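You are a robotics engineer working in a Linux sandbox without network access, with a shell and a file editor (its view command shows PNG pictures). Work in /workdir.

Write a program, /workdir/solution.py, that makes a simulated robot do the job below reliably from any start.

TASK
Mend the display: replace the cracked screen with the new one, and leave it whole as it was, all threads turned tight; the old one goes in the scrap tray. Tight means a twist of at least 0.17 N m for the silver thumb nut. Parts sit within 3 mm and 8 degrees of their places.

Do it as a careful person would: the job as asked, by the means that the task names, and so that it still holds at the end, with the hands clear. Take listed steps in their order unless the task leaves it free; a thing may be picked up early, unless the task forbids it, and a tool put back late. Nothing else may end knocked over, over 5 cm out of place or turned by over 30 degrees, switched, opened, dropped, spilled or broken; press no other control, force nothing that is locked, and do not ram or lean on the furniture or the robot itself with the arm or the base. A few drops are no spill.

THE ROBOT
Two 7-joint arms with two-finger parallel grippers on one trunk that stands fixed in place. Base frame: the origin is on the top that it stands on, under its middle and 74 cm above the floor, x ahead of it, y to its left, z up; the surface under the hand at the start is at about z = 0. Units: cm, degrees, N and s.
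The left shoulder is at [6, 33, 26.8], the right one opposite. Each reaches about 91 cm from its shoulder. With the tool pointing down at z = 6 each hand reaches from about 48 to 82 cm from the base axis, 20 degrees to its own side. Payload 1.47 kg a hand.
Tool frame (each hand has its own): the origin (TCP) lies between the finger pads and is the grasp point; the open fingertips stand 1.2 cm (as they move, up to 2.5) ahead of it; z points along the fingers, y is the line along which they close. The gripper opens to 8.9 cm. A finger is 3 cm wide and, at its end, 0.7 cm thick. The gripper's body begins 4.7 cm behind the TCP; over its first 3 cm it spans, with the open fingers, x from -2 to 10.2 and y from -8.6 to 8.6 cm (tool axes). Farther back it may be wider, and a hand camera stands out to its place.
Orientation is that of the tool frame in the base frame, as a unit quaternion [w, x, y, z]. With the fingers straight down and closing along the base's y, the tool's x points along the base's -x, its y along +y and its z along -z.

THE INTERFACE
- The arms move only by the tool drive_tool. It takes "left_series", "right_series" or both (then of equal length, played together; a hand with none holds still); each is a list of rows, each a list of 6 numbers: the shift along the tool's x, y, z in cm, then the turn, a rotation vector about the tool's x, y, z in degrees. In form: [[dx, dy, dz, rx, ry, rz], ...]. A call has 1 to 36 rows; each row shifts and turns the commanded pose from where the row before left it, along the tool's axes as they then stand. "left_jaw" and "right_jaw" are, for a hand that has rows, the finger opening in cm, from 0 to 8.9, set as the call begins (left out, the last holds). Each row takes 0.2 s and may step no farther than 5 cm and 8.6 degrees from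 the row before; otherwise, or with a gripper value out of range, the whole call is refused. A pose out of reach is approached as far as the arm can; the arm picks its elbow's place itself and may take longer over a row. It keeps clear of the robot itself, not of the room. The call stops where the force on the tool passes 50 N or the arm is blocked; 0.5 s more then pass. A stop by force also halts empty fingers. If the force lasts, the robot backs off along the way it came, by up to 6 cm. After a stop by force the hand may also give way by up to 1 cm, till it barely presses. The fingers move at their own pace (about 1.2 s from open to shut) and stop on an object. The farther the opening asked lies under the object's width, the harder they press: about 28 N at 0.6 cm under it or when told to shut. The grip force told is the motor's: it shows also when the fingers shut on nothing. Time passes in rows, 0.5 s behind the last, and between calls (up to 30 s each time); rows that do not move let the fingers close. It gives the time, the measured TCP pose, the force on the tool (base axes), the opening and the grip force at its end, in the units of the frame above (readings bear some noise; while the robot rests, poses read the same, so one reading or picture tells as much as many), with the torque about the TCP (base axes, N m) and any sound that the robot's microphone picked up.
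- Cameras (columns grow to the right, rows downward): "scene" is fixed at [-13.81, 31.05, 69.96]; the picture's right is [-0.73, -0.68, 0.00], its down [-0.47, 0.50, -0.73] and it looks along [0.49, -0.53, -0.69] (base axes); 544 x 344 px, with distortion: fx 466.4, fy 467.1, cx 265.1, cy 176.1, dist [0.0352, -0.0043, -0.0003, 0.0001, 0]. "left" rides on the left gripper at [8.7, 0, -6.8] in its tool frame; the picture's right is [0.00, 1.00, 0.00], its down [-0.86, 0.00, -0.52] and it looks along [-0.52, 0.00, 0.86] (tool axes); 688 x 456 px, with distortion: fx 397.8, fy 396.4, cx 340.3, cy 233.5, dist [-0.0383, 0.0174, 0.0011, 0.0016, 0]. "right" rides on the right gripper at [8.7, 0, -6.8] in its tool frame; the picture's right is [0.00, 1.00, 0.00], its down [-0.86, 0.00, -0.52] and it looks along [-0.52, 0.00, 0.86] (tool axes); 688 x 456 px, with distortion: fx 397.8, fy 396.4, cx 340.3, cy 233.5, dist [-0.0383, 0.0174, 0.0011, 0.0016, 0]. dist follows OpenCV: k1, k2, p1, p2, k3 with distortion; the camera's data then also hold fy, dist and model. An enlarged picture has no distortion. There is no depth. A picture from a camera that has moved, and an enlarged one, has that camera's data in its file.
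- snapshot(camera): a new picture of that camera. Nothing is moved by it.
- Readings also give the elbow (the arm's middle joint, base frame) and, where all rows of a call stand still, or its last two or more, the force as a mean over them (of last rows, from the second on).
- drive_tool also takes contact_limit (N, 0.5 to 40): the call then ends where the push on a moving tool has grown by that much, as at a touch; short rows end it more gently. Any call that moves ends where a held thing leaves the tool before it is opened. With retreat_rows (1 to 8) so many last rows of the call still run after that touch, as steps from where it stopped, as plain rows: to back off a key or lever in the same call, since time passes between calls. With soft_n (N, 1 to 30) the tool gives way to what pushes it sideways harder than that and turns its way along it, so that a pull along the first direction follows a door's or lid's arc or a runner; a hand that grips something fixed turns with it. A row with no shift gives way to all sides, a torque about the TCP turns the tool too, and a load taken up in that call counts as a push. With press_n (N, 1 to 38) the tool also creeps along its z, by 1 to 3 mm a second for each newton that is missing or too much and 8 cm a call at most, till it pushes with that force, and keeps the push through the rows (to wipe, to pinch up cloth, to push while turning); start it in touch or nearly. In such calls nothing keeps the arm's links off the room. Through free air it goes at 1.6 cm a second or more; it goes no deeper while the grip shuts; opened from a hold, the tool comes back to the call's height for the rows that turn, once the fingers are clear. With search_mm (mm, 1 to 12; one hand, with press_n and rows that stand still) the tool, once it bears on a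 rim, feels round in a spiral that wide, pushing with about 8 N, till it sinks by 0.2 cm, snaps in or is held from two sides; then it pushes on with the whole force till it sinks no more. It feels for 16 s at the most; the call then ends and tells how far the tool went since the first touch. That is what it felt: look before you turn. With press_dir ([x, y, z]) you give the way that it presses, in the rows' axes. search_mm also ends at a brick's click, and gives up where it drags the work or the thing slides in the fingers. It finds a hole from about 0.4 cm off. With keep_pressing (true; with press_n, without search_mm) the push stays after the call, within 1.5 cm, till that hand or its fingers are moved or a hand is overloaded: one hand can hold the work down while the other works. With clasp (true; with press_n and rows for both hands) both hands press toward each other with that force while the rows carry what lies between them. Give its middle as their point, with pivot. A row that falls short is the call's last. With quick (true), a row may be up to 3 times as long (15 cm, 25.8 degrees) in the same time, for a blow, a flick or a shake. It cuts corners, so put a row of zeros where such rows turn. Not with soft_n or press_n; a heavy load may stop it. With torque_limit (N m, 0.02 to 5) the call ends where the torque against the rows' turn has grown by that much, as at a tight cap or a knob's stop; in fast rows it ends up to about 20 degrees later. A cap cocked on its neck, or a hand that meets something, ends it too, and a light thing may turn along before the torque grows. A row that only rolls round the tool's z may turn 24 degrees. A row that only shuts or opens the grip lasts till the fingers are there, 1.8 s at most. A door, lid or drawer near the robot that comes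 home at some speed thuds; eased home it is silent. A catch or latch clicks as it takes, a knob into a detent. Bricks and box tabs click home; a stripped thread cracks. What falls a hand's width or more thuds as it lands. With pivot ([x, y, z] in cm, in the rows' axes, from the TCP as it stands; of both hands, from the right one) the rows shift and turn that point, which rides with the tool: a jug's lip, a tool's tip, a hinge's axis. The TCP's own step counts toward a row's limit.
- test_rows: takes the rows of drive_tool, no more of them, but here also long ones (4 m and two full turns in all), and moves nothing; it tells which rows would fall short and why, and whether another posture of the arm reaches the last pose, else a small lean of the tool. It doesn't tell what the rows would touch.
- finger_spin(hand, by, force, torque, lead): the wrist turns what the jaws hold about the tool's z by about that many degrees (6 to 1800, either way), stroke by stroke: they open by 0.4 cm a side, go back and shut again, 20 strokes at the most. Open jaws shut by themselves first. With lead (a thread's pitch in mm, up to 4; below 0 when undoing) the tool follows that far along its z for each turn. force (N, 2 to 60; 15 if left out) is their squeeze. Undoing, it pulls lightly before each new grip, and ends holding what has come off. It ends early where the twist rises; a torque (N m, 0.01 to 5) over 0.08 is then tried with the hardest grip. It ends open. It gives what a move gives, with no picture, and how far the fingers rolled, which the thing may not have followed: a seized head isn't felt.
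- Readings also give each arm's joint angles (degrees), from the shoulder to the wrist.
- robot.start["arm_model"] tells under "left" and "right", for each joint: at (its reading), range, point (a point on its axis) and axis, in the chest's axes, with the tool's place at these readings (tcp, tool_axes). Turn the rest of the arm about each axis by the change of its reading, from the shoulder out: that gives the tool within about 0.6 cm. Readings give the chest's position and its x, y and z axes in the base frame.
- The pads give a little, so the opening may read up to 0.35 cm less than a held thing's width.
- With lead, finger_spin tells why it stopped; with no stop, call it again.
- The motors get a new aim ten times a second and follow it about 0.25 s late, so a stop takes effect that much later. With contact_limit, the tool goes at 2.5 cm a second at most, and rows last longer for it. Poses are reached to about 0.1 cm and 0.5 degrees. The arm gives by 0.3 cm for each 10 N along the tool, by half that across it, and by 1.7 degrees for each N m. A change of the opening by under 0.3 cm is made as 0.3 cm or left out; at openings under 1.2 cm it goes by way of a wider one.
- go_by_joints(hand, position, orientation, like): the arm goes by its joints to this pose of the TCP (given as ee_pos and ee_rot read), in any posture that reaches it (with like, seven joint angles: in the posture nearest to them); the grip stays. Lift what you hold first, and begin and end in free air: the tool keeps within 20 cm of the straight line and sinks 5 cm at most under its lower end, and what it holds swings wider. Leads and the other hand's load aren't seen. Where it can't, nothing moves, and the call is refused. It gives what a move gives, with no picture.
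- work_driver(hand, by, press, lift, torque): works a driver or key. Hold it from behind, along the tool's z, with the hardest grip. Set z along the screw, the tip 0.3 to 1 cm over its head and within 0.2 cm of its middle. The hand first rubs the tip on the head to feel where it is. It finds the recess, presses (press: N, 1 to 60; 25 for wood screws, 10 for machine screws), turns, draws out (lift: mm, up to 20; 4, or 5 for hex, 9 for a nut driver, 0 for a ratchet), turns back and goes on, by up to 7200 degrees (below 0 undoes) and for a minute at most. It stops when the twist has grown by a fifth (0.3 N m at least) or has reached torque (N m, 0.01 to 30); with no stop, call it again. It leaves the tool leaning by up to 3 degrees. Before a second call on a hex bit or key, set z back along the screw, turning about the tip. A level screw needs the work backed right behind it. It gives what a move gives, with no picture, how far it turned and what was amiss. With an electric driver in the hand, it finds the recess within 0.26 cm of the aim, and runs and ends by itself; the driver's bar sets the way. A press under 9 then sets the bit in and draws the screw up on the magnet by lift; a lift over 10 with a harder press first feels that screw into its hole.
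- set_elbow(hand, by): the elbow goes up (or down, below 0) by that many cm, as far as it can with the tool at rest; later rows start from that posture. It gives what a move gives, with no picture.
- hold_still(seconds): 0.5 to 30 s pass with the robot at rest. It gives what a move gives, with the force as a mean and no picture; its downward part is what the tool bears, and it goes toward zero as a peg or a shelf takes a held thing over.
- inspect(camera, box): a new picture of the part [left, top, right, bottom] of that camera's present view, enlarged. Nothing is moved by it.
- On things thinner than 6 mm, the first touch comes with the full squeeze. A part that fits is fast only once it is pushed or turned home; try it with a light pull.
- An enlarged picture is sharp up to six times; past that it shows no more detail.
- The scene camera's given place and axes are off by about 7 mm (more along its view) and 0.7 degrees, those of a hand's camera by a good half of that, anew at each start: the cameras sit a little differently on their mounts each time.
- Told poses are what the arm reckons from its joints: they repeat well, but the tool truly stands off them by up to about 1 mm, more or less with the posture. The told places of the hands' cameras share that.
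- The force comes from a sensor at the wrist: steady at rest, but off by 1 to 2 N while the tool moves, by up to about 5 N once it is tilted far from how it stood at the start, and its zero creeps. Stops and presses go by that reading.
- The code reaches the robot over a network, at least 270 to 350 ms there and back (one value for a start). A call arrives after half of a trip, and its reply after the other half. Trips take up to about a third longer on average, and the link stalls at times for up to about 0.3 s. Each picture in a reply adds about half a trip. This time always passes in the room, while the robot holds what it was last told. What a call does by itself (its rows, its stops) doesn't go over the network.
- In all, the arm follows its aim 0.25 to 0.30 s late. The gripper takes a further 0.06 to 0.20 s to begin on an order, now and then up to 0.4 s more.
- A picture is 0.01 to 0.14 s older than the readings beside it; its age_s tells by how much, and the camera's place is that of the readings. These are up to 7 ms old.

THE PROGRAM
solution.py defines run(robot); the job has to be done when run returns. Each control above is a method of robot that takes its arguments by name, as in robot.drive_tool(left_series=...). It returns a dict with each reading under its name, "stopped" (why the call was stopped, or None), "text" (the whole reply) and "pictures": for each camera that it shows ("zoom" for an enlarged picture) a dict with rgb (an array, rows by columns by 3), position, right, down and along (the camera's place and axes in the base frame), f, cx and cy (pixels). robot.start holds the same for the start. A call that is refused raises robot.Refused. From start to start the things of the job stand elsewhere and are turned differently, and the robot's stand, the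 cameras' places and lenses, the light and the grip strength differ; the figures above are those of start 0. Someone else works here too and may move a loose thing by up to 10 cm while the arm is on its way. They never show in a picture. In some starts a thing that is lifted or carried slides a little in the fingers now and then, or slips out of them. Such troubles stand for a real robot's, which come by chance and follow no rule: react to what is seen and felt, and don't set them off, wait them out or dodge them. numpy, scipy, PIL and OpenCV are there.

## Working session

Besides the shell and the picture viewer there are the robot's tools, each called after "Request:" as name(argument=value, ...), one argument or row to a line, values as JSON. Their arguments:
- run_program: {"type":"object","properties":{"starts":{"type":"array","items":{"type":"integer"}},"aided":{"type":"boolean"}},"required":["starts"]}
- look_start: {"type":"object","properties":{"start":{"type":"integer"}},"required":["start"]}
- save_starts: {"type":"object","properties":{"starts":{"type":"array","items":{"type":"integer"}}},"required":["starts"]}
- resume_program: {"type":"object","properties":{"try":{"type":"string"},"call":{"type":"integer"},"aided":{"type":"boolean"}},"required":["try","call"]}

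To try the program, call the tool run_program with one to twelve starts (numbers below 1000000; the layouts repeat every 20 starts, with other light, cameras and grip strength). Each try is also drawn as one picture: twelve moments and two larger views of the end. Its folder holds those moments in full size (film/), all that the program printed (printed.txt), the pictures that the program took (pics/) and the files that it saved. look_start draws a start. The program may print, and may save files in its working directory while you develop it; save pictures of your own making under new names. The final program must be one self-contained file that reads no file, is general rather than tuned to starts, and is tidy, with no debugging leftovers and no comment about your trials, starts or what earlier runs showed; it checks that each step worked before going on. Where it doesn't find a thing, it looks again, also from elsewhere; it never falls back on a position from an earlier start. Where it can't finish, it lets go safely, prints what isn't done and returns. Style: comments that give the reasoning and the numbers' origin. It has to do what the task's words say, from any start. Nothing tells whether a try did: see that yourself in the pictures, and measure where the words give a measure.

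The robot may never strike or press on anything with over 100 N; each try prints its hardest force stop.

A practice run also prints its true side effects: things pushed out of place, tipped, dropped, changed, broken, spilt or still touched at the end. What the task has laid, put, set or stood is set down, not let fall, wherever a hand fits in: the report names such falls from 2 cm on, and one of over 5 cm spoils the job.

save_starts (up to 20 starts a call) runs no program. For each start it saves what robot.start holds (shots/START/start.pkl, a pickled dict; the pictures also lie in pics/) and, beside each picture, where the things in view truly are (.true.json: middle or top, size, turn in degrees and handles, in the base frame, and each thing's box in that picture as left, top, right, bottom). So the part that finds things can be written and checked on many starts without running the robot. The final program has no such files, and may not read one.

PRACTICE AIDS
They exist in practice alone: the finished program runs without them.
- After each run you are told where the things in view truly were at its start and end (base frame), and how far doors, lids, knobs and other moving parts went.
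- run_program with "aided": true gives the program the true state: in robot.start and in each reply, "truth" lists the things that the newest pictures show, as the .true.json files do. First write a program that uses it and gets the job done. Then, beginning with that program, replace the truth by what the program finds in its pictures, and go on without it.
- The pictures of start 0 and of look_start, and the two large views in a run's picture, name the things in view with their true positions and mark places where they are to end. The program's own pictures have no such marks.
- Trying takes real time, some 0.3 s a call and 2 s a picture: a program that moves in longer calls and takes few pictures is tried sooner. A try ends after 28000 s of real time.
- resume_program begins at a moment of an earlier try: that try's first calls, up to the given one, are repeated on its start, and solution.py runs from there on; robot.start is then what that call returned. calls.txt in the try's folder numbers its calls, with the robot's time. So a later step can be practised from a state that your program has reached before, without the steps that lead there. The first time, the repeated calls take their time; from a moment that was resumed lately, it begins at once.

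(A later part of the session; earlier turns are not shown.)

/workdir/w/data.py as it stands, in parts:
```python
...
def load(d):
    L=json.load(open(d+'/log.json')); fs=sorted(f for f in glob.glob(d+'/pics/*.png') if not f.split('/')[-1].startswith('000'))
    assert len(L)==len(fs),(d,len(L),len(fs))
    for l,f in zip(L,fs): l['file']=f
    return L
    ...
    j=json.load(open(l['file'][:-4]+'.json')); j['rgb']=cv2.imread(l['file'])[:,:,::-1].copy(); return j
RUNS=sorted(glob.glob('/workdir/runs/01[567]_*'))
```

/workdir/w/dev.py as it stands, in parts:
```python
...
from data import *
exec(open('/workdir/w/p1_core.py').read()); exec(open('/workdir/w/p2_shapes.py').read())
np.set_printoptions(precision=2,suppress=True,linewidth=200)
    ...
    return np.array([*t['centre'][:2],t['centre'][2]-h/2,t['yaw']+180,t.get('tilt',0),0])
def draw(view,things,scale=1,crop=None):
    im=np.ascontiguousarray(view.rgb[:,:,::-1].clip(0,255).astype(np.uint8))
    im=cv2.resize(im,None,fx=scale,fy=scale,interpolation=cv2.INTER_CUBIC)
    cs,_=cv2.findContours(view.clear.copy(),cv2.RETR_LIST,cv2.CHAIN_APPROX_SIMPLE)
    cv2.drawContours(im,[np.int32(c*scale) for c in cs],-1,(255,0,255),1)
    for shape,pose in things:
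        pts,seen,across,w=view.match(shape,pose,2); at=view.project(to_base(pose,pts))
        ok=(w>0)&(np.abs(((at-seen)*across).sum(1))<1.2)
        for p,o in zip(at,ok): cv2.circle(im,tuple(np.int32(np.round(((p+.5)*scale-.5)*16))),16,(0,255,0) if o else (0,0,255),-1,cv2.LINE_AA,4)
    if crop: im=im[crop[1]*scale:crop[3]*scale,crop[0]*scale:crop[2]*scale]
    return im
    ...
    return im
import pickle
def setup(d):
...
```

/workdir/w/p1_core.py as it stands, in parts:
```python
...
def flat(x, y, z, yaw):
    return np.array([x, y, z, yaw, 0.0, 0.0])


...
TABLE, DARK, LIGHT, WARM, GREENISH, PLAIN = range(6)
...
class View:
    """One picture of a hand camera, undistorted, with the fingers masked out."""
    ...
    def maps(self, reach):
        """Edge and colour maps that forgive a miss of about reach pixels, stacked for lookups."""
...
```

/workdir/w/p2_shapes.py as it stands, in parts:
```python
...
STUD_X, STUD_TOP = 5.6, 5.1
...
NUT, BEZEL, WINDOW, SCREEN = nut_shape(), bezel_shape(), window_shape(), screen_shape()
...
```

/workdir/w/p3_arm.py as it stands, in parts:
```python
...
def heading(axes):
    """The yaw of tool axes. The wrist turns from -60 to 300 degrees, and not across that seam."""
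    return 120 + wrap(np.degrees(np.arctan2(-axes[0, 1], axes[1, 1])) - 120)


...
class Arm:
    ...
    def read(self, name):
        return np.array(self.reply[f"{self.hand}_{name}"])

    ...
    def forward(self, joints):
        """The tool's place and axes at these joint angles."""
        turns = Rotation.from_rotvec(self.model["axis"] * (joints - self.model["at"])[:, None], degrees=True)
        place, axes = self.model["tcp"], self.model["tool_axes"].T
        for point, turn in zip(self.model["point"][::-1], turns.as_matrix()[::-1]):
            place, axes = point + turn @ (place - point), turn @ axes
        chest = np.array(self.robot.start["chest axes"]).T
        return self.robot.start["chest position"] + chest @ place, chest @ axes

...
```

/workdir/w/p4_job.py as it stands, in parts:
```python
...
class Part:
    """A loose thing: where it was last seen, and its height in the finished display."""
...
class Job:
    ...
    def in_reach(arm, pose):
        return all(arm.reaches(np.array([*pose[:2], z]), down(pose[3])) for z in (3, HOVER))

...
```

Request:
run_program(
  starts=[10,7],
  aided=true,
)

```text
start 10: the program ran to its end; ended at 36 s after 18 calls; force stops 0; side effects: none; picture: runs/026_start10/film.png
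truly, at the start (base frame, cm): new screen middle [20.5, 0.5, 1.6], turned -87.0 degrees; clear cover window middle [23.0, -19.0, 3.2], turned -90.0 degrees; black front bezel middle [23.0, -19.0, 3.8], turned -90.0 degrees; silver thumb nut middle [23.0, -13.4, 4.9], turned -90.0 degrees; silver thumb nut middle [23.0, -24.6, 4.9], turned -90.0 degrees; cracked screen middle [23.0, -19.0, 2.6], turned -90.0 degrees; scrap tray top [26.5, -39.0, 0.4], turned -90.0 degrees; display leaflet middle [55.6, -18.2, 13.3], turned -90.0 degrees; scrap tray middle [26.5, -39.0, 1.1], turned -90.0 degrees; panel back case middle [23.0, -19.0, 2.9], turned -90.0 degrees; pilot punch middle [23.9, 15.6, 1.8], turned -90.0 degrees
truly, at the end (base frame, cm): new screen middle [20.5, 0.5, 1.6], turned -87.0 degrees; clear cover window middle [23.0, -19.0, 3.2], turned -90.0 degrees; black front bezel middle [23.0, -19.0, 3.8], turned -90.0 degrees; silver thumb nut middle [23.0, -13.4, 4.9], turned -90.0 degrees; silver thumb nut middle [23.0, -24.6, 4.9], turned -90.0 degrees; cracked screen middle [23.0, -19.0, 2.6], turned -90.0 degrees; scrap tray top [26.5, -39.0, 0.4], turned -90.0 degrees; panel back case middle [23.0, -19.0, 2.9], turned -90.0 degrees; scrap tray middle [26.5, -39.0, 1.1], turned -90.0 degrees; display leaflet middle [55.6, -18.2, 13.3], turned -90.0 degrees; pilot punch middle [23.9, 15.6, 1.8], turned -90.0 degrees; steel dowel middle [18.9, 17.6, 2.0], turned -90.0 degrees; black stop cap middle [36.5, 17.5, 0.9], turned -90.0 degrees
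                                                                                                                                                                                                                                                                                                                                                                                                                                                                                                                                                                                                                                                                                                                                                                                                                                                                                                                                                                                                                                                                                                                                                                                                                                                                                                                                                                                                                                                                                                                                                                                                                                                                                                                                                                                                                                                                                                                                                                                                                                                                                                                                                                                                                                                                                                                                                                                                                                                                                                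                                                                                                  .

start 7: the program ran to its end; ended at 656 s after 297 calls; force stops 0; side effects: none; picture: runs/026_start7/film.png
truly, at the start (base frame, cm): new screen middle [20.5, 5.5, 1.6], turned -87.0 degrees; clear cover window middle [23.0, -14.0, 3.2], turned -90.0 degrees; black front bezel middle [23.0, -14.0, 3.8], turned -90.0 degrees; silver thumb nut middle [23.0, -8.4, 4.9], turned -90.0 degrees; silver thumb nut middle [23.0, -19.6, 4.9], turned -90.0 degrees; cracked screen middle [23.0, -14.0, 2.6], turned -90.0 degrees; scrap tray top [26.5, -34.0, 0.4], turned -90.0 degrees; display leaflet middle [53.8, -12.3, 13.3], turned -81.0 degrees; scrap tray middle [26.5, -34.0, 1.1], turned -90.0 degrees; panel back case middle [23.0, -14.0, 2.9], turned -90.0 degrees; black stop cap middle [36.5, 22.5, 0.9], turned -90.0 degrees; yellow die spring middle [30.5, 22.5, 1.9], turned -90.0 degrees; pilot punch middle [23.9, 20.6, 1.8], turned -90.0 degrees
truly, at the end (base frame, cm): new screen middle [23.0, -14.0, 2.6], turned -91.0 degrees; clear cover window middle [22.9, -14.0, 3.2], turned -91.0 degrees; black front bezel middle [22.9, -14.1, 3.8], turned -91.0 degrees; silver thumb nut middle [23.1, -8.4, 4.9], turned -9.0 degrees; silver thumb nut middle [23.0, -19.6, 4.9], turned -12.0 degrees; cracked screen middle [26.3, -34.1, 0.8], turned 0.0 degrees; scrap tray top [26.5, -34.0, 0.4], turned -90.0 degrees; display leaflet middle [53.8, -12.3, 13.3], turned -81.0 degrees; panel back case middle [23.0, -14.0, 2.9], turned -90.0 degrees; scrap tray middle [26.5, -34.0, 1.1], turned -90.0 degrees
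                                                                                                                                                                                                                                                                                                                                                                                                                                                                                                                                                                                                                                                                                                                                                                                                                                                                                                                                                                                                                                                                                                                                                                                                                                                                                                                                                                                                                                                                                                                                                                                                                                                                                                                                                                                                                                                                                                                                                                                                                                                                                                                                                                                                                                                                                                                                                                                                                                                                                                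                                                                                                  .
```

```bash
cd /workdir && cut -c1-200 runs/026_start10/printed.txt | head -30; grep -v "recognise\|calibrate" runs/026_start7/printed.txt | cut -c1-200
```

```text
    #0 survey CLOSED [ 23.7  -18.5    0.    89.54   0.     0.  ] q0.96 5s
    #1 calibrate CLOSED [ 23.67 -18.68   0.11  89.51   0.     0.  ] q0.99
    #2 calibrate CLOSED [ 23.8  -19.14   0.1   89.37   0.     0.  ] q0.97
    #3 calibrate CLOSED [ 23.27 -19.71   0.07  89.64   0.     0.  ] q0.97
    #4 calibrate CLOSED [ 23.6  -19.61   0.08  89.49   0.     0.  ] q0.99
    #5 calibrate CLOSED [ 23.57 -19.53   0.08  89.52   0.     0.  ] q0.93
  t35 c18 calibrate  [ 23.17 -19.08   0.    89.55   0.     0.  ] [ 0.36  0.24  0.36 -0.39  0.16  0.02] [0. 0. 0. 0. 0. 0.]
    #0 find_fixture RACK [27.18  0.49  0.   -0.5   0.    0.  ] q0.79 4s
    #0 find_fixture TRAY [ 26.36 -39.06   0.   179.64   0.     0.  ] q0.81 5s
    #0 survey SCREEN [20.8   0.53  1.2  92.49  0.    0.  ] q0.96
Stopped: there is no room to put the cracked screen down. Not done: take off the nuts, the bezel and the window; put the cracked screen in the scrap tray; fit the new screen, the window and the bezel;
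real 56 robot 35
                                                                                                                                                                                                        
    #0 survey CLOSED [ 22.46 -13.82   0.    89.88   0.     0.  ] q0.95 5s
    #0 find_fixture RACK [26.88  5.35  0.    0.04  0.    0.  ] q0.75 5s
    #0 find_fixture TRAY [ 26.34 -34.11   0.   179.96   0.     0.  ] q0.80 3s
    #0 survey SCREEN [20.59  5.38  1.2  92.9   0.    0.  ] q0.99
  t34 c19 plan_places  left [ 26.34 -34.11   0.4  179.96] [array([19.43, -4.79,  1.2 ]), array([ 19.45, -12.49,   1.2 ]), array([19.4 ,  2.61,  1.2 ]), array([-5.6, -8. ,  0. ]), array([ 5.6, -8. ,  0
  t34 c19 survey  
  t126 c47 grip first nut [-0.01 -0.    3.04] h240 F[-0.4 -0.1 -0.7] w2.18
  t128 c48 unscrew first nut 
  t141 c52 lower first nut -0.13
  t144 c55 lay first nut 
  t224 c82 grip second nut [-0.07  0.    3.13] h240 F[ 0.1 -0.1  0.4] w2.18
  t226 c83 unscrew second nut 
  t239 c87 lower second nut -0.09
  t242 c90 lay second nut 
    #10 find_studs STUDS [ 22.94 -14.06   0.    90.34   0.     0.  ] q0.98
  t250 c95 grip bezel [0.05 0.   1.56] h90 F[ 0.3 -0.2  1. ] w5.99
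  t261 c99 lower bezel -0.02
  t264 c102 lay bezel 
    #12 find_studs STUDS [ 22.96 -14.03   0.    90.31   0.     0.  ] q0.98
  t273 c107 grip window [1.48 0.   1.58] h90 F[-0.2  0.3  0.2] w5.59
  t285 c111 lower window -0.00
  t288 c114 lay window 
    #14 scrap SCREEN [ 22.89 -14.05   2.2   90.38   0.     0.  ] q0.95
    #14 scrap SCREEN [ 22.89 -14.05   2.2  270.37   0.     0.  ] q0.67 LOW
    #15 find_studs STUDS [ 22.94 -14.03   0.    90.28   0.     0.  ] q0.88
  t300 c122 grip cracked screen [0.04 0.   2.49] h90 F[ 0.  -0.2  0.4] w5.22
  t313 c126 lower cracked screen 0.02
  t316 c129 lay cracked screen 
    #17 find_studs STUDS [ 22.94 -14.03   0.    90.31   0.     0.  ] q0.90
  t331 c138 grip new screen [ 0.05 -0.    2.44] h93 F[-0.2  0.4  0.2] w5.22
  t345 c142 lower new screen -0.03
  t348 c145 fit new screen 
    #21 find_studs STUDS [ 22.93 -14.03   0.    90.34   0.     0.  ] q0.88
  t362 c155 grip window [-0.   -0.    1.61] h90 F[-0.3 -0.4  0.5] w5.59
  t374 c159 lower window 0.03
  t377 c162 fit window 
    #25 find_studs STUDS [ 22.92 -14.02   0.    90.21   0.     0.  ] q0.96
  t392 c173 grip bezel [ 0.05 -0.    1.55] h90 F[-0.6 -0.1  0.4] w5.99
  t405 c177 lower bezel -0.00
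  t408 c180 fit bezel 
    #29 find_studs STUDS [ 22.92 -14.03   0.    90.18   0.     0.  ] q0.94
  t420 c189 grip first nut [0.05 0.   2.74] h90 F[-0.2 -0.4  0.2] w2.18
  t432 c193 lower first nut -0.05
    !! t504 c215 stopped in row 3 (left hand): the torque grew by the amount asked; the commanded pose is now the measured one
    #32 screw_on NUT [ 22.92 -19.58   4.16  90.18   0.     0.  ] q1.00
  t510 c220 screw_on first nut 
    #33 find_studs STUDS [ 22.88 -13.99   0.    90.03   0.     0.  ] q0.85
  t524 c230 grip second nut [-0.02 -0.    2.72] h90 F[ 0.  -0.4  0.4] w2.18
  t536 c234 lower second nut -0.02
    !! t602 c254 stopped in row 13 (left hand): the torque grew by the amount asked; the commanded pose is now the measured one
    #36 screw_on NUT [22.89 -8.46  4.2  90.03  0.    0.  ] q1.00
  t608 c259 screw_on second nut 
  t630 c277 tighten first nut 14 11 11 7 4 9 20 21 25 26 29 33
  t652 c295 tighten second nut 21 25 26 29 33 -1 11 12 16 16 17 22 26 26 28 36
    #39 inspect CLOSED [ 23.   -14.13   0.    89.22   0.     0.  ] q0.95
    #39 inspect SCREEN [ 26.19 -34.17   0.4  180.2    0.     0.  ] q0.99
The display is mended.
real 351 robot 655
                                                                                                                                                                                                        
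```

```bash
cd /workdir && ls shots | tr '\n' ' '; cat w/data.py; ls runs/026_start10/pics; cat > w/dev2.py <<'E'
import sys, time, json, glob, pickle, os
for f in ('p1_core', 'p2_shapes', 'p3_arm', 'p4_job'): exec(open(f'/workdir/w/{f}.py').read())
np.set_printoptions(precision=2, suppress=True, linewidth=200)
_d = open('/workdir/w/dev.py').read(); exec(_d[_d.index('def draw('):_d.index('import pickle')])
class Run:
    def __init__(s, name):
        s.dir = '/workdir/runs/' + name; j = json.load(open(s.dir + '/log2.json')); s.log, s.states = j['log'], j.get('states', [])
        n = int(name.split('start')[1]) % 20
        class R: start = pickle.load(open(f'/workdir/shots/{n}/start.pkl', 'rb'))
        s.job = Job(R)
        for a in (s.job.left, s.job.right):
            e, t, l = j['lens'][a.hand]; a.lens.error = np.array(e); a.lens.table_tone = np.array(t) if t else None; a.lens.table_level = l
        s.files = {}
        for f in sorted(glob.glob(s.dir + '/pics/*.json'), key=lambda f: int(os.path.basename(f).split('_')[0])):
            if 'true' not in f and 'scene' not in f: s.files[f] = json.load(open(f))
    def view(s, n):
        l = s.log[n]; q = l['q']; tool = Rotation.from_quat(q[1:] + q[:1]).as_matrix(); cam = np.array(l['p']) + tool @ [8.7, 0, -6.8]
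        c = [(abs(d.get('t', l['t']) - l['t']), f) for f, d in s.files.items() if l['hand'] in f and np.linalg.norm(np.array(d['position']) - cam) < 0.1]
        k = sum(1 for m in s.log[:n] if m['hand'] == l['hand'] and np.linalg.norm(np.array(m['p']) - l['p']) < 1e-6 and m['q'] == l['q'])
        c.sort(); f = c[0][1]
        d = dict(s.files[f]); d['rgb'] = cv2.imread(f[:-5] + '.png')[:, :, ::-1]; s.last = f
        return View(d, np.array(l['p']), tool, l['w'], getattr(s.job, l['hand']).lens)
    def state(s, i):
        st, j = s.states[i], s.job
        for k in ('display', 'jig', 'rack', 'tray'): setattr(j, k, np.array(st[k]))
        mk = lambda name, shape, seat, stud=0.0: Part(name, shape, np.array(st['poses'][name]), seat, stud)
        j.nuts = [mk("first nut", NUT, 4.2, -STUD_X), mk("second nut", NUT, 4.2, STUD_X)]
        j.bezel, j.window, j.old, j.new = mk("bezel", BEZEL, 3.4), mk("window", WINDOW, 3.0), mk("cracked screen", SCREEN, 2.2), mk("new screen", SCREEN, 2.2)
        j.parts = [*j.nuts, j.bezel, j.window, j.old, j.new]
        return j, next(p for p in j.parts if p.name == st['part']), st['view']
E
cat runs/026_start10/pics/$(ls runs/026_start10/pics | grep left.json | tail -1)
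```

```text
0 1 10 11 12 13 14 15 16 17 18 19 2 3 4 5 6 7 8 9 import json,glob,cv2,numpy as np,os
def load(d):
    L=json.load(open(d+'/log.json')); fs=sorted(f for f in glob.glob(d+'/pics/*.png') if not f.split('/')[-1].startswith('000'))
    assert len(L)==len(fs),(d,len(L),len(fs))
    for l,f in zip(L,fs): l['file']=f
    return L
def pic(l):
    j=json.load(open(l['file'][:-4]+'.json')); j['rgb']=cv2.imread(l['file'])[:,:,::-1].copy(); return j
RUNS=sorted(glob.glob('/workdir/runs/01[567]_*'))
000_left.json
000_left.png
000_right.json
000_right.png
000_scene.json
000_scene.png
006_left.json
006_left.png
011_left.json
011_left.png
015_left.json
015_left.png
019_left.json
019_left.png
021_left.json
021_left.png
024_left.json
024_left.png
{"position": [23.83, -27.14, 17.81], "right": [-1.0, -0.001, 0.0018], "down": [0.0001, 0.8561, 0.5169], "along": [-0.0021, 0.5169, -0.8561], "f": 397.8, "cx": 340.3, "cy": 233.5, "fy": 396.4, "dist": [-0.0383, 0.0174, 0.0011, 0.0016, 0], "model": "radial", "age_s": 0.025}
```

```bash
cd /workdir/w && python - <<'E'
s=open('dev2.py').read()
a=s.index("        s.files = {}"); b=s.index("    def state(")
s=s[:a]+'''        s.files = sorted((f for f in glob.glob(s.dir + '/pics/*.png') if not os.path.basename(f).startswith('000')), key=lambda f: int(os.path.basename(f).split('_')[0]))
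        assert len(s.files) == len(s.log), (len(s.files), len(s.log))
    def view(s, n):
        l = s.log[n]; q = l['q']; tool = Rotation.from_quat(q[1:] + q[:1]).as_matrix(); f = s.files[n]
        d = json.load(open(f[:-4] + '.json')); d['rgb'] = cv2.imread(f)[:, :, ::-1]
        return View(d, np.array(l['p']), tool, l['w'], getattr(s.job, l['hand']).lens)
'''+s[b:]
open('dev2.py','w').write(s)
E
cat > t10.py <<'E'
exec(open('/workdir/w/dev2.py').read())
r=Run('026_start10'); j=r.job; v=r.view(0)
j.display=np.array([23.17,-19.08,0,89.55,0,0])
j.right.reply=dict(j.right.reply); j.right.reply['right_joint angles']=[0,-22,0,78,0,100,141]
for a in (j.left,j.right):
    print(a.hand,[(x,y) for x in (28,32,36) for y in (-30,-26,-22,-18) if j.in_reach(a,flat(x,y,0,90))])
t=v.maps(3)[View.BINS+TABLE]
cv2.imwrite('a.png',np.hstack([v.rgb[:,:,::-1],cv2.cvtColor(t*255,cv2.COLOR_GRAY2BGR)]))
E
python t10.py
```

```text
left [(28, -30), (28, -26), (28, -22), (28, -18), (32, -30), (32, -26), (32, -22), (32, -18), (36, -30), (36, -26), (36, -22), (36, -18)]
right [][ WARN:0@1.135] global loadsave.cpp:1063 imwrite_ Unsupported depth image for selected encoder is fallbacked to CV_8U.
```

View /workdir/w/a.png

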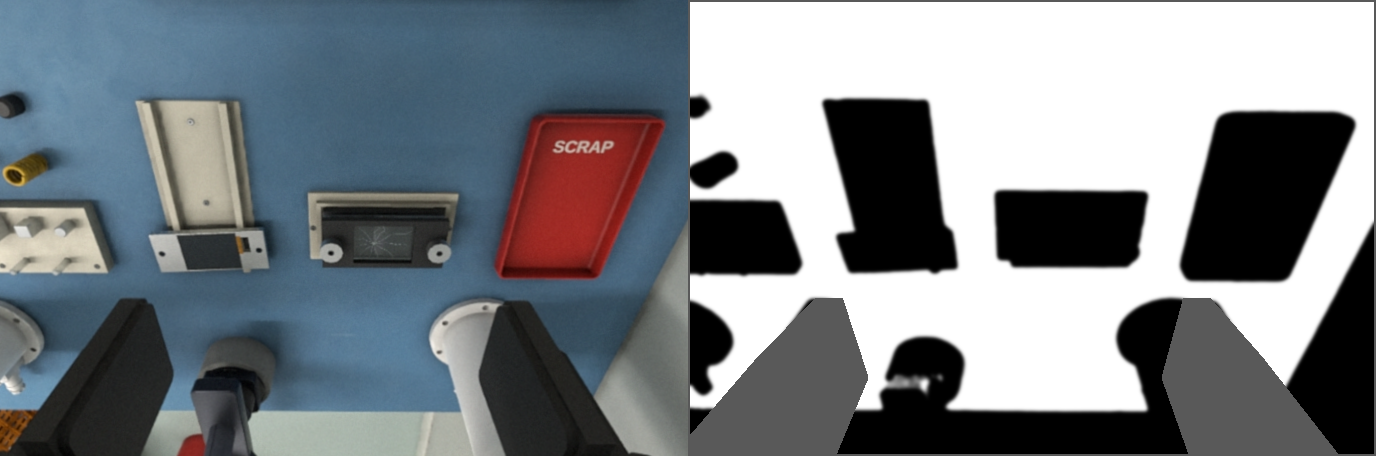

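```bash
cd /workdir/w && cat > t10.py <<'E'
exec(open('/workdir/w/dev2.py').read())
r=Run('026_start10'); j=r.job
for a in (j.left,j.right):
  for j1 in (0,20):
    for j7 in (-170,-90,0,90,170):
        p,ax=a.forward(np.array([j1,-22,0,78,0,100,j7.__float__()])); print(a.hand,j1,j7,p,round(heading(ax)),ax[:,2])
a=j.right; a.reply=dict(a.reply); a.reply['right_joint angles']=[0,-22,0,78,0,100,141]
print(a.read('joint angles').dtype)
E
python t10.py
```

```text
left 0 -170 [40.94 33.   62.07] 9 [ 0.41 -0.   -0.91]
left 0 -90 [40.94 33.   62.07] 90 [ 0.41 -0.   -0.91]
left 0 0 [40.93 33.01 62.07] 180 [ 0.41 -0.   -0.91]
left 0 90 [40.93 33.   62.07] 270 [ 0.41 -0.   -0.91]
left 0 170 [40.93 33.   62.07] -9 [ 0.41 -0.   -0.91]
left 20 -170 [38.83 21.05 62.07] -11 [ 0.38 -0.14 -0.91]
left 20 -90 [38.83 21.05 62.07] 70 [ 0.38 -0.14 -0.91]
left 20 0 [38.83 21.06 62.07] 160 [ 0.38 -0.14 -0.91]
left 20 90 [38.82 21.05 62.07] 250 [ 0.38 -0.14 -0.91]
left 20 170 [38.83 21.05 62.07] -29 [ 0.38 -0.14 -0.91]
right 0 -170 [ 40.94 -32.99  62.06] -9 [ 0.41 -0.   -0.91]
right 0 -90 [ 40.94 -32.99  62.06] 270 [ 0.41 -0.   -0.91]
right 0 0 [ 40.94 -32.99  62.06] 180 [ 0.41 -0.   -0.91]
right 0 90 [ 40.94 -33.    62.06] 90 [ 0.41 -0.   -0.91]
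right 0 170 [ 40.94 -33.    62.06] 9 [ 0.41 -0.   -0.91]
right 20 -170 [ 38.83 -21.04  62.06] 11 [ 0.38  0.14 -0.91]
right 20 -90 [ 38.83 -21.04  62.06] 290 [ 0.38  0.14 -0.91]
right 20 0 [ 38.83 -21.04  62.06] 200 [ 0.38  0.14 -0.91]
right 20 90 [ 38.83 -21.05  62.06] 110 [ 0.38  0.14 -0.91]
right 20 170 [ 38.83 -21.05  62.06] 29 [ 0.38  0.14 -0.91]
int64
```

```bash
cd /workdir/w; ls; wc -l p*.py; cat build.sh; cat p1_core.py
```

```text
a.png
aided1.py
aided2.py
aided3.py
b.png
build.sh
cal.pkl
data.py
dev.py
dev2.py
kin.py
lib0.py
lib1.py
lib2.py
m0.png
m1.png
mont.py
p.sh
p1_core.py
p2_shapes.py
p3_arm.py
p4_job.py
p4_old.py
p9_debug.py
sol_020.py
sum.py
t0.py
t1.py
t10.py
t2.py
t3.py
t4.py
t5.py
t6.py
t7.py
t8.py
t9.py
x1.py
x2.py
   369 p1_core.py
   104 p2_shapes.py
   192 p3_arm.py
   705 p4_job.py
   564 p4_old.py
    95 p9_debug.py
  2029 total
# usage: sh build.sh            -> final ;  sh build.sh "SEED=1; MAX_DROPS=0; DROP={}" -> dev
cd /workdir/w; cat p1_core.py p2_shapes.py p3_arm.py p4_job.py > ../solution.py
if [ -n "$1" ]; then cat p9_debug.py >> ../solution.py; echo "$1" >> ../solution.py; fi
python -c "import ast;ast.parse(open('/workdir/solution.py').read())"; python -m pyflakes ../solution.py 2>/dev/null | head; wc -l ../solution.py
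import re

import cv2
import numpy as np
from scipy.optimize import least_squares
from scipy.spatial.transform import Rotation

UP = np.array([0.0, 0.0, 1.0])


# ---------------------------------------------------------------- poses

def frame(pose):
    """Axes (as columns) of one or many poses [x, y, z, yaw, pitch, roll]."""
    pose = np.asarray(pose)
    angles = np.radians(np.moveaxis(pose[..., 3:], -1, 0))
    (ca, cb, cc), (sa, sb, sc) = np.cos(angles), np.sin(angles)
    cells = [ca * cb, ca * sb * sc - sa * cc, ca * sb * cc + sa * sc,
             sa * cb, sa * sb * sc + ca * cc, sa * sb * cc - ca * sc,
             -sb, cb * sc, cb * cc]
    return np.stack(cells, -1).reshape(pose.shape[:-1] + (3, 3))


def pose_of(place, axes):
    return np.r_[place, Rotation.from_matrix(axes).as_euler("ZYX", degrees=True)]


def flat(x, y, z, yaw):
    return np.array([x, y, z, yaw, 0.0, 0.0])


def shifted(pose, by):
    """The pose changed by [along, across, up, yaw, pitch, roll]; by may hold many changes."""
    by = np.asarray(by, float)
    if by.shape[-1] < 6:
        by = np.r_[by, np.zeros(6 - len(by))]
    c, s = np.cos(np.radians(pose[3])), np.sin(np.radians(pose[3]))
    out = pose + by
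    out[..., 0] = pose[0] + c * by[..., 0] - s * by[..., 1]
    out[..., 1] = pose[1] + s * by[..., 0] + c * by[..., 1]
    return out


def to_base(pose, points):
    return np.asarray(points, float) @ frame(pose).T + pose[:3]


def to_own(pose, points):
    return (np.asarray(points, float) - pose[:3]) @ frame(pose)


def tilt(pose):
    return np.degrees(np.arccos(np.clip(frame(pose)[2, 2], -1, 1)))


def wrap(angle, period=360.0):
    return (angle + period / 2) % period - period / 2


def apart(a, b):
    return float(np.hypot(a[0] - b[0], a[1] - b[1]))


def fingertip(opening):
    """How far the fingertips stand ahead of the TCP. The fingers swing on 5.5 cm links:
    1.28 cm when open, 2.6 cm when shut, as felt against the table."""
    return np.sqrt(5.5 ** 2 - (opening / 2 - 0.9) ** 2) - 2.92


# ---------------------------------------------------------------- shapes

TABLE, DARK, LIGHT, WARM, GREENISH, PLAIN = range(6)


class Shape:
    """A thing as the camera knows it: points on its edges and patches of its colours.
    Its origin is the middle of its underside and its x runs along its length.
    A match of at least sure counts as the thing; clutter in its place stays below that."""

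    def __init__(self, length, width, height, sure):
        self.size = np.array([length, width, height])
        self.sure = sure
        self.edges = np.zeros((0, 7))     # x, y, z, outward x, outward y, wall, shade
        self.patches = np.zeros((0, 4))   # x, y, z, colour class

    def _add(self, xy, outward, z, wall, shade):
        rest = np.tile([wall, shade], (len(xy), 1))
        self.edges = np.vstack([self.edges, np.c_[xy, np.full(len(xy), z), outward, rest]])
        return self

    def box(self, x0, x1, y0, y1, z, wall=0.0, shade=0, hollow=False, sides="xXyY", count=24):
        """A rectangle at height z, with count points a side. A wall of that depth hangs from it,
        whose foot is the outline when it faces the camera. Shade is 1 where the outward side
        is known to be the brighter and -1 where it is the darker."""
        for side in sides:
            lo, hi = (y0, y1) if side in "xX" else (x0, x1)
            run = np.linspace(lo, hi, count + 2)[1:-1]
            at = np.full(len(run), {"x": x0, "X": x1, "y": y0, "Y": y1}[side])
            sign = (1 if side.isupper() else -1) * (-1 if hollow else 1)
            xy, outward = (np.c_[at, run], [sign, 0]) if side in "xX" else (np.c_[run, at], [0, sign])
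            self._add(xy, np.tile(outward, (len(run), 1)), z, wall, shade)
        return self

    def ring(self, x, radius, z, wall=0.0, shade=0, count=12):
        turn = np.arange(count) * 2 * np.pi / count
        outward = np.c_[np.cos(turn), np.sin(turn)]
        return self._add(outward * radius + [x, 0], outward, z, wall, shade)

    def paint(self, colour, xs, ys, z):
        self.patches = np.vstack([self.patches, [(x, y, z, colour) for x in xs for y in ys]])
        return self

    def outline(self, eye, pick=slice(None)):
        """Edge points and the directions of their edges as seen from eye (own axes, one or many)."""
        edges = self.edges[pick]
        outward = np.c_[edges[:, 3:5], np.zeros(len(edges))]
        facing = eye @ outward.T > (edges[:, :3] * outward).sum(1)
        return edges[:, :3] - (facing * edges[:, 5])[..., None] * UP, np.cross(UP, outward)


# ---------------------------------------------------------------- pictures

class View:
    """One picture of a hand camera, undistorted, with the fingers masked out."""

    BINS = 8

    def __init__(self, picture, tcp, tool, opening, lens):
        self.lens = lens
        self.focal = np.array([picture["f"], picture.get("fy", picture["f"])])
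        self.centre = np.array([picture["cx"], picture["cy"]])
        matrix = np.array([[self.focal[0], 0, self.centre[0]], [0, self.focal[1], self.centre[1]], [0, 0, 1]])
        dist = np.array(picture.get("dist", np.zeros(5)), float)
        rgb = np.asarray(picture["rgb"], np.float32)
        self.rgb = cv2.undistort(rgb, matrix, dist)
        self.told_place = np.array(picture["position"], float)
        told_axes = np.array([picture["right"], picture["down"], picture["along"]]).T
        self.told_axes = Rotation.from_matrix(told_axes).as_matrix()
        clear = (cv2.undistort(np.ones(rgb.shape[:2], np.float32), matrix, dist) > 0.99).astype(np.uint8)
        tip = fingertip(opening)
        for side in (-1, 1):
            # A finger is 3 cm wide and 0.7 cm thick at its end and thickens toward its links.
            corners = [(x, side * (opening / 2 + y), z) for x in (-1.5, 1.5)
                       for y, z in ((0, tip - 0.1), (0.6, tip - 0.1), (0, -4.5), (1.4, -4.5), (1.0, tip - 2.0))]
            pixels = self.project(tcp + np.array(corners) @ tool.T)
            cv2.fillConvexPoly(clear, cv2.convexHull(np.int32(np.round(pixels))), 0)
        self.clear = cv2.erode(clear, np.ones((5, 5), np.uint8), borderValue=0)
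        self.smooth = cv2.GaussianBlur(self.rgb, (0, 0), 0.8)
        self._maps = {}

    def camera(self, error=None):
        """True place and axes: the told ones, corrected by the mount's error."""
        error = self.lens.error if error is None else error
        turn = Rotation.from_rotvec(np.radians(error[3:])).as_matrix()
        return self.told_place + self.told_axes @ error[:3], self.told_axes @ turn

    def project(self, points, error=None):
        place, axes = self.camera(error)
        seen = (points - place) @ axes
        return seen[..., :2] / np.maximum(seen[..., 2:], 0.5) * self.focal + self.centre

    @staticmethod
    def sample(image, pixels):
        pixels = np.asarray(pixels, np.float32)
        grid = pixels if pixels.ndim == 3 else pixels[None]
        found = cv2.remap(image, grid, None, cv2.INTER_LINEAR)
        return found if pixels.ndim == 3 else found[0]

    def colours(self):
        """Per pixel and colour class, how much the pixel looks like it, from 0 to 1."""
        tone, level = tone_and_level(cv2.GaussianBlur(self.rgb, (0, 0), 1.5))
        off = np.linalg.norm(tone - self.lens.table_tone, axis=-1) / np.linalg.norm(self.lens.table_tone)
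        table = np.clip((0.6 - off) / 0.3, 0, 1)
        warm = np.clip((tone[..., 0] - 0.15) / 0.25, 0, 1)
        dark = np.clip((1.05 - level / self.lens.table_level) / 0.35, 0, 1)
        rest = (1 - table) * (1 - warm)
        # The window makes whatever lies behind it 2 to 4 % greener; the circuit board is far greener.
        green = tone[..., 1] - self.lens.table_tone[1]
        greenish = np.clip(green / 0.05, 0, 1) * (green < 0.15)
        return np.float32([table, rest * dark, rest * (1 - dark), warm, greenish, 1 - greenish])

    def edge_strength(self):
        """Per direction, a soft 0..1 measure of an edge; 4 grey levels a pixel count half,
        which is well over the grain and under the clear window's faint outline."""
        soft = cv2.GaussianBlur(self.rgb, (0, 0), 1.2)
        gx, gy = (cv2.Sobel(soft, cv2.CV_32F, *d, scale=1 / 8) for d in ((1, 0), (0, 1)))
        xx, yy, xy = (gx * gx).sum(-1), (gy * gy).sum(-1), (gx * gy).sum(-1)
        power = np.hypot(xx - yy, 2 * xy)
        angle = np.arctan2(2 * xy, xx - yy) / 2
        ridge = power >= 0.55 * cv2.dilate(power, np.ones((3, 3), np.uint8))
        strength = power / (power + 4.0 ** 2) * ridge * self.clear
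        return np.float32([strength * np.clip(1.6 - np.abs(wrap(angle - k * np.pi / self.BINS, np.pi))
                                              * self.BINS / np.pi, 0, 1) for k in range(self.BINS)])

    def maps(self, reach):
        """Edge and colour maps that forgive a miss of about reach pixels, stacked for lookups."""
        reach = int(np.clip(round(reach), 1, 24))
        if not self._maps:
            self._maps[0] = self.edge_strength(), self.colours()
        if reach not in self._maps:
            edges, colours = self._maps[0]
            disc = cv2.getStructuringElement(cv2.MORPH_ELLIPSE, (reach // 2 * 2 + 1,) * 2)
            layers = [cv2.GaussianBlur(cv2.dilate(e, disc), (0, 0), 0.3 + reach / 3) for e in edges]
            layers += [cv2.GaussianBlur(c, (0, 0), reach / 2) for c in colours]
            # What is hidden or out of the picture speaks neither for nor against a pose.
            self._maps = {0: self._maps[0], reach: np.where(self.clear, np.float32(layers), np.float32(0.35))}
        return self._maps[reach]

    def score(self, shape, poses, slack):
        """How well each of many poses matches, when edges may be missed by about slack cm."""
        place, axes = self.camera()
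        maps = self.maps(slack * self.focal[0] / np.linalg.norm(np.median(poses[:, :3], 0) - place))
        rows, columns = maps.shape[1:]
        pick = np.linspace(0, len(shape.edges) - 1, min(len(shape.edges), 72)).astype(int)

        def look_up(seen, layer):
            depth = np.maximum(seen[..., 2], 0.5)
            u = np.clip(seen[..., 0] / depth * self.focal[0] + self.centre[0] + 0.5, 0, columns - 1)
            v = np.clip(seen[..., 1] / depth * self.focal[1] + self.centre[1] + 0.5, 0, rows - 1)
            return maps[layer, v.astype(np.int32), u.astype(np.int32)].mean(1)

        scores = []
        for batch in np.array_split(poses, len(poses) // 2000 + 1):
            own = frame(batch)
            turn = np.float32(own.transpose(0, 2, 1) @ axes)
            origin = np.float32((batch[:, :3] - place) @ axes)[:, None]
            points, run = shape.outline(((place - batch[:, :3])[:, None] @ own)[:, 0], pick)
            seen, run = np.float32(points) @ turn + origin, np.float32(run) @ turn
            du, dv = (run[..., k] * seen[..., 2] - seen[..., k] * run[..., 2] for k in (0, 1))
            layer = np.rint(np.arctan2(du, -dv) * (self.BINS / np.pi)).astype(np.int32) % self.BINS
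            score = look_up(seen, layer)
            if len(shape.patches):
                seen = np.float32(shape.patches[:, :3]) @ turn + origin
                score = 0.6 * score + 0.4 * look_up(seen, self.BINS + shape.patches[:, 3].astype(int))
            scores.append(score)
        return np.concatenate(scores)

    def colour_match(self, shape, pose):
        """For each of the shape's colour patches that can be seen, how well it has its colour."""
        pixels = self.project(to_base(pose, shape.patches[:, :3]))
        maps = self.maps(3)[self.BINS:]
        found = [self.sample(maps[int(colour)], [pixel])[0] for pixel, colour in zip(pixels, shape.patches[:, 3])]
        return np.array(found)[self.sample(self.clear, pixels) > 0]

    def match(self, shape, pose, reach, error=None):
        """Seeks each edge point of the shape across its edge, up to reach pixels off. Gives the
        visible points (own axes), where they were seen, the directions sought in and a weight."""
        points, run = shape.outline(to_own(pose, self.camera(error)[0]))
        at, ahead, beside = (self.project(to_base(pose, points + 0.01 * d), error) for d in (0, run, np.cross(run, UP)))
        run = (ahead - at) / np.maximum(np.linalg.norm(ahead - at, axis=1, keepdims=True), 1e-9)
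        across = np.c_[-run[:, 1], run[:, 0]]
        across *= np.where(((beside - at) * across).sum(1, keepdims=True) < 0, -1, 1)
        steps = np.arange(-reach - 1.0, reach + 1.1, 0.5)
        line = at[:, None] + steps[:, None] * across[:, None]
        profile = sum(self.sample(self.smooth, line + k * run[:, None]) for k in (-1.5, 0, 1.5)) / 3
        slope = profile[:, 2:] - profile[:, :-2]
        shade = shape.edges[:, 6:7]
        strength = np.linalg.norm(slope, axis=2) * (shade * slope.sum(2) >= 0)
        before, peak, after = strength[:, :-2], strength[:, 1:-1], strength[:, 2:]
        offsets = steps[2:-2]
        is_peak = (peak >= before) & (peak > after) & (peak > 2.5)
        best = np.argmax(is_peak * np.sqrt(peak) * np.exp(-(offsets / reach) ** 2), 1)
        before, peak, after, is_peak = (a[np.arange(len(best)), best] for a in (before, peak, after, is_peak))
        offset = offsets[best] + 0.25 * (before - after) / np.minimum(before - 2 * peak + after, -1e-6)
        visible = self.sample(self.clear, at) > 0
        weight = is_peak * peak / (peak + 4.0)
        return points[visible], (at + offset[:, None] * across)[visible], across[visible], weight[visible]


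def tone_and_level(rgb):
    """Hue and saturation as two numbers that shade hardly changes, and the grey level."""
    level = rgb.mean(-1)
    tone = np.stack([rgb[..., 0] - rgb[..., 2], rgb[..., 1] - (rgb[..., 0] + rgb[..., 2]) / 2], -1)
    return tone / (level[..., None] + 20), level


class Lens:
    """What is learnt about one hand camera: its mount's error and how the table looks in it."""

    def __init__(self):
        self.error = np.zeros(6)
        self.table_tone = None
        self.table_level = None

    def learn_table(self, view):
        """The table fills most of a picture from above, so its colour is the commonest."""
        tone, level = tone_and_level(view.smooth[view.clear > 0][::7])
        counts, xs, ys = np.histogram2d(tone[:, 0], tone[:, 1], 40, [[-1.5, 1.5]] * 2)
        counts[18:22, 18:22] = 0    # greys: the leaflet, the floor and the robot
        i, j = np.unravel_index(np.argmax(cv2.blur(counts, (3, 3))), counts.shape)
        near = np.linalg.norm(tone - [xs[i:i + 2].mean(), ys[j:j + 2].mean()], axis=1) < 0.15
        self.table_tone, self.table_level = np.median(tone[near], 0), np.median(level[near])


# ---------------------------------------------------------------- finding things

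def search(views, shape, guess, spread, settle=None):
    """The best matching pose within guess +- spread: random poses, then ever finer rounds about
    the best of them. settle gives many poses their heights and tells which of them can be."""
    rng = np.random.default_rng(0)
    spread = np.array(spread, float)
    length, width, _ = shape.size
    # The change of each number that moves the outline by about 1 cm.
    unit = np.array([1, 1, 1.5, np.degrees(2 / length), np.degrees(3 / length), np.degrees(3 / width)])
    slack = float(np.clip((spread / unit).max() / 3, 0.1, 0.5))
    count = int(np.clip(3 * np.prod(1 + 2 * spread / unit / slack), 1500, 500000))
    changes = rng.uniform(-1, 1, (count, 6)) * spread
    while True:
        poses = shifted(guess, changes)
        if settle is not None:
            poses[:, 2], keep = settle(poses)
            poses, changes = poses[keep], changes[keep]
        if not len(poses):
            return None
        order = np.argsort(-sum(view.score(shape, poses, slack) for view in views))
        if slack < 0.07:
            return poses[order[0]]
        best = changes[order[:int(np.clip(len(order) / 40, 40, 2500))]]
        noise = rng.normal(size=(16, len(best), 6)) * unit * slack * 0.45
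        noise[0] = 0
        changes = np.clip(best + noise, -spread, spread).reshape(-1, 6)
        slack *= 0.6


def refine(views, shape, pose, spread, lens=None):
    """Fits the pose to the edges in the views to a fraction of a pixel; with lens, that camera's
    mount too. Gives the pose and the share of the outline that was seen where it should be."""
    spreads = np.r_[spread, np.full(6, 0.4 if lens else 0)]
    free = spreads > 0

    def unpack(x):
        change = np.zeros(12)
        change[free] = x
        return shifted(pose, change[:6]), lens.error + change[6:] if lens else None

    def misses(x, matches):
        at, error = unpack(x)
        return np.concatenate([((view.project(to_base(at, points), error) - seen) * across).sum(1)
                               for view, (points, seen, across, _) in zip(views, matches)])

    x = np.zeros(free.sum())
    prior = np.diag(spreads[free] ** -2.0)
    for reach in (4, 3, 2, 2):
        at, error = unpack(x)
        matches = [view.match(shape, at, reach, error) for view in views]
        weight = np.concatenate([found[3] for found in matches])
        for _ in range(3):
            miss = misses(x, matches)
            slopes = np.array([(misses(x + 1e-3 * e, matches) - miss) / 1e-3 for e in np.eye(len(x))])
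            trust = weight / (1 + (miss / (0.35 * reach)) ** 2) ** 2
            x -= np.linalg.solve((slopes * trust) @ slopes.T + prior, (slopes * trust) @ miss + prior @ x)
    hits = np.sum((weight > 0) & (np.abs(misses(x, matches)) < 1.5))
    at, error = unpack(x)
    if lens:
        lens.error = error
    # A thing that is more than half hidden can't get a full share.
    return at, hits / max(len(weight), 0.5 * len(shape.edges) * len(views))


def locate(views, shape, guess, spread, settle=None):
    """Pose of a thing within guess +- spread, and from 0 to 1 how well edges and colours match."""
    pose = search(views, shape, guess, spread, settle)
    if pose is None:
        return guess, 0.0
    pose, share = refine(views, shape, pose, spread)
    if not len(shape.patches):
        return pose, share
    colours = np.concatenate([view.colour_match(shape, pose) for view in views])
    return pose, np.sqrt(share * colours.sum() / max(len(colours), 1))
```

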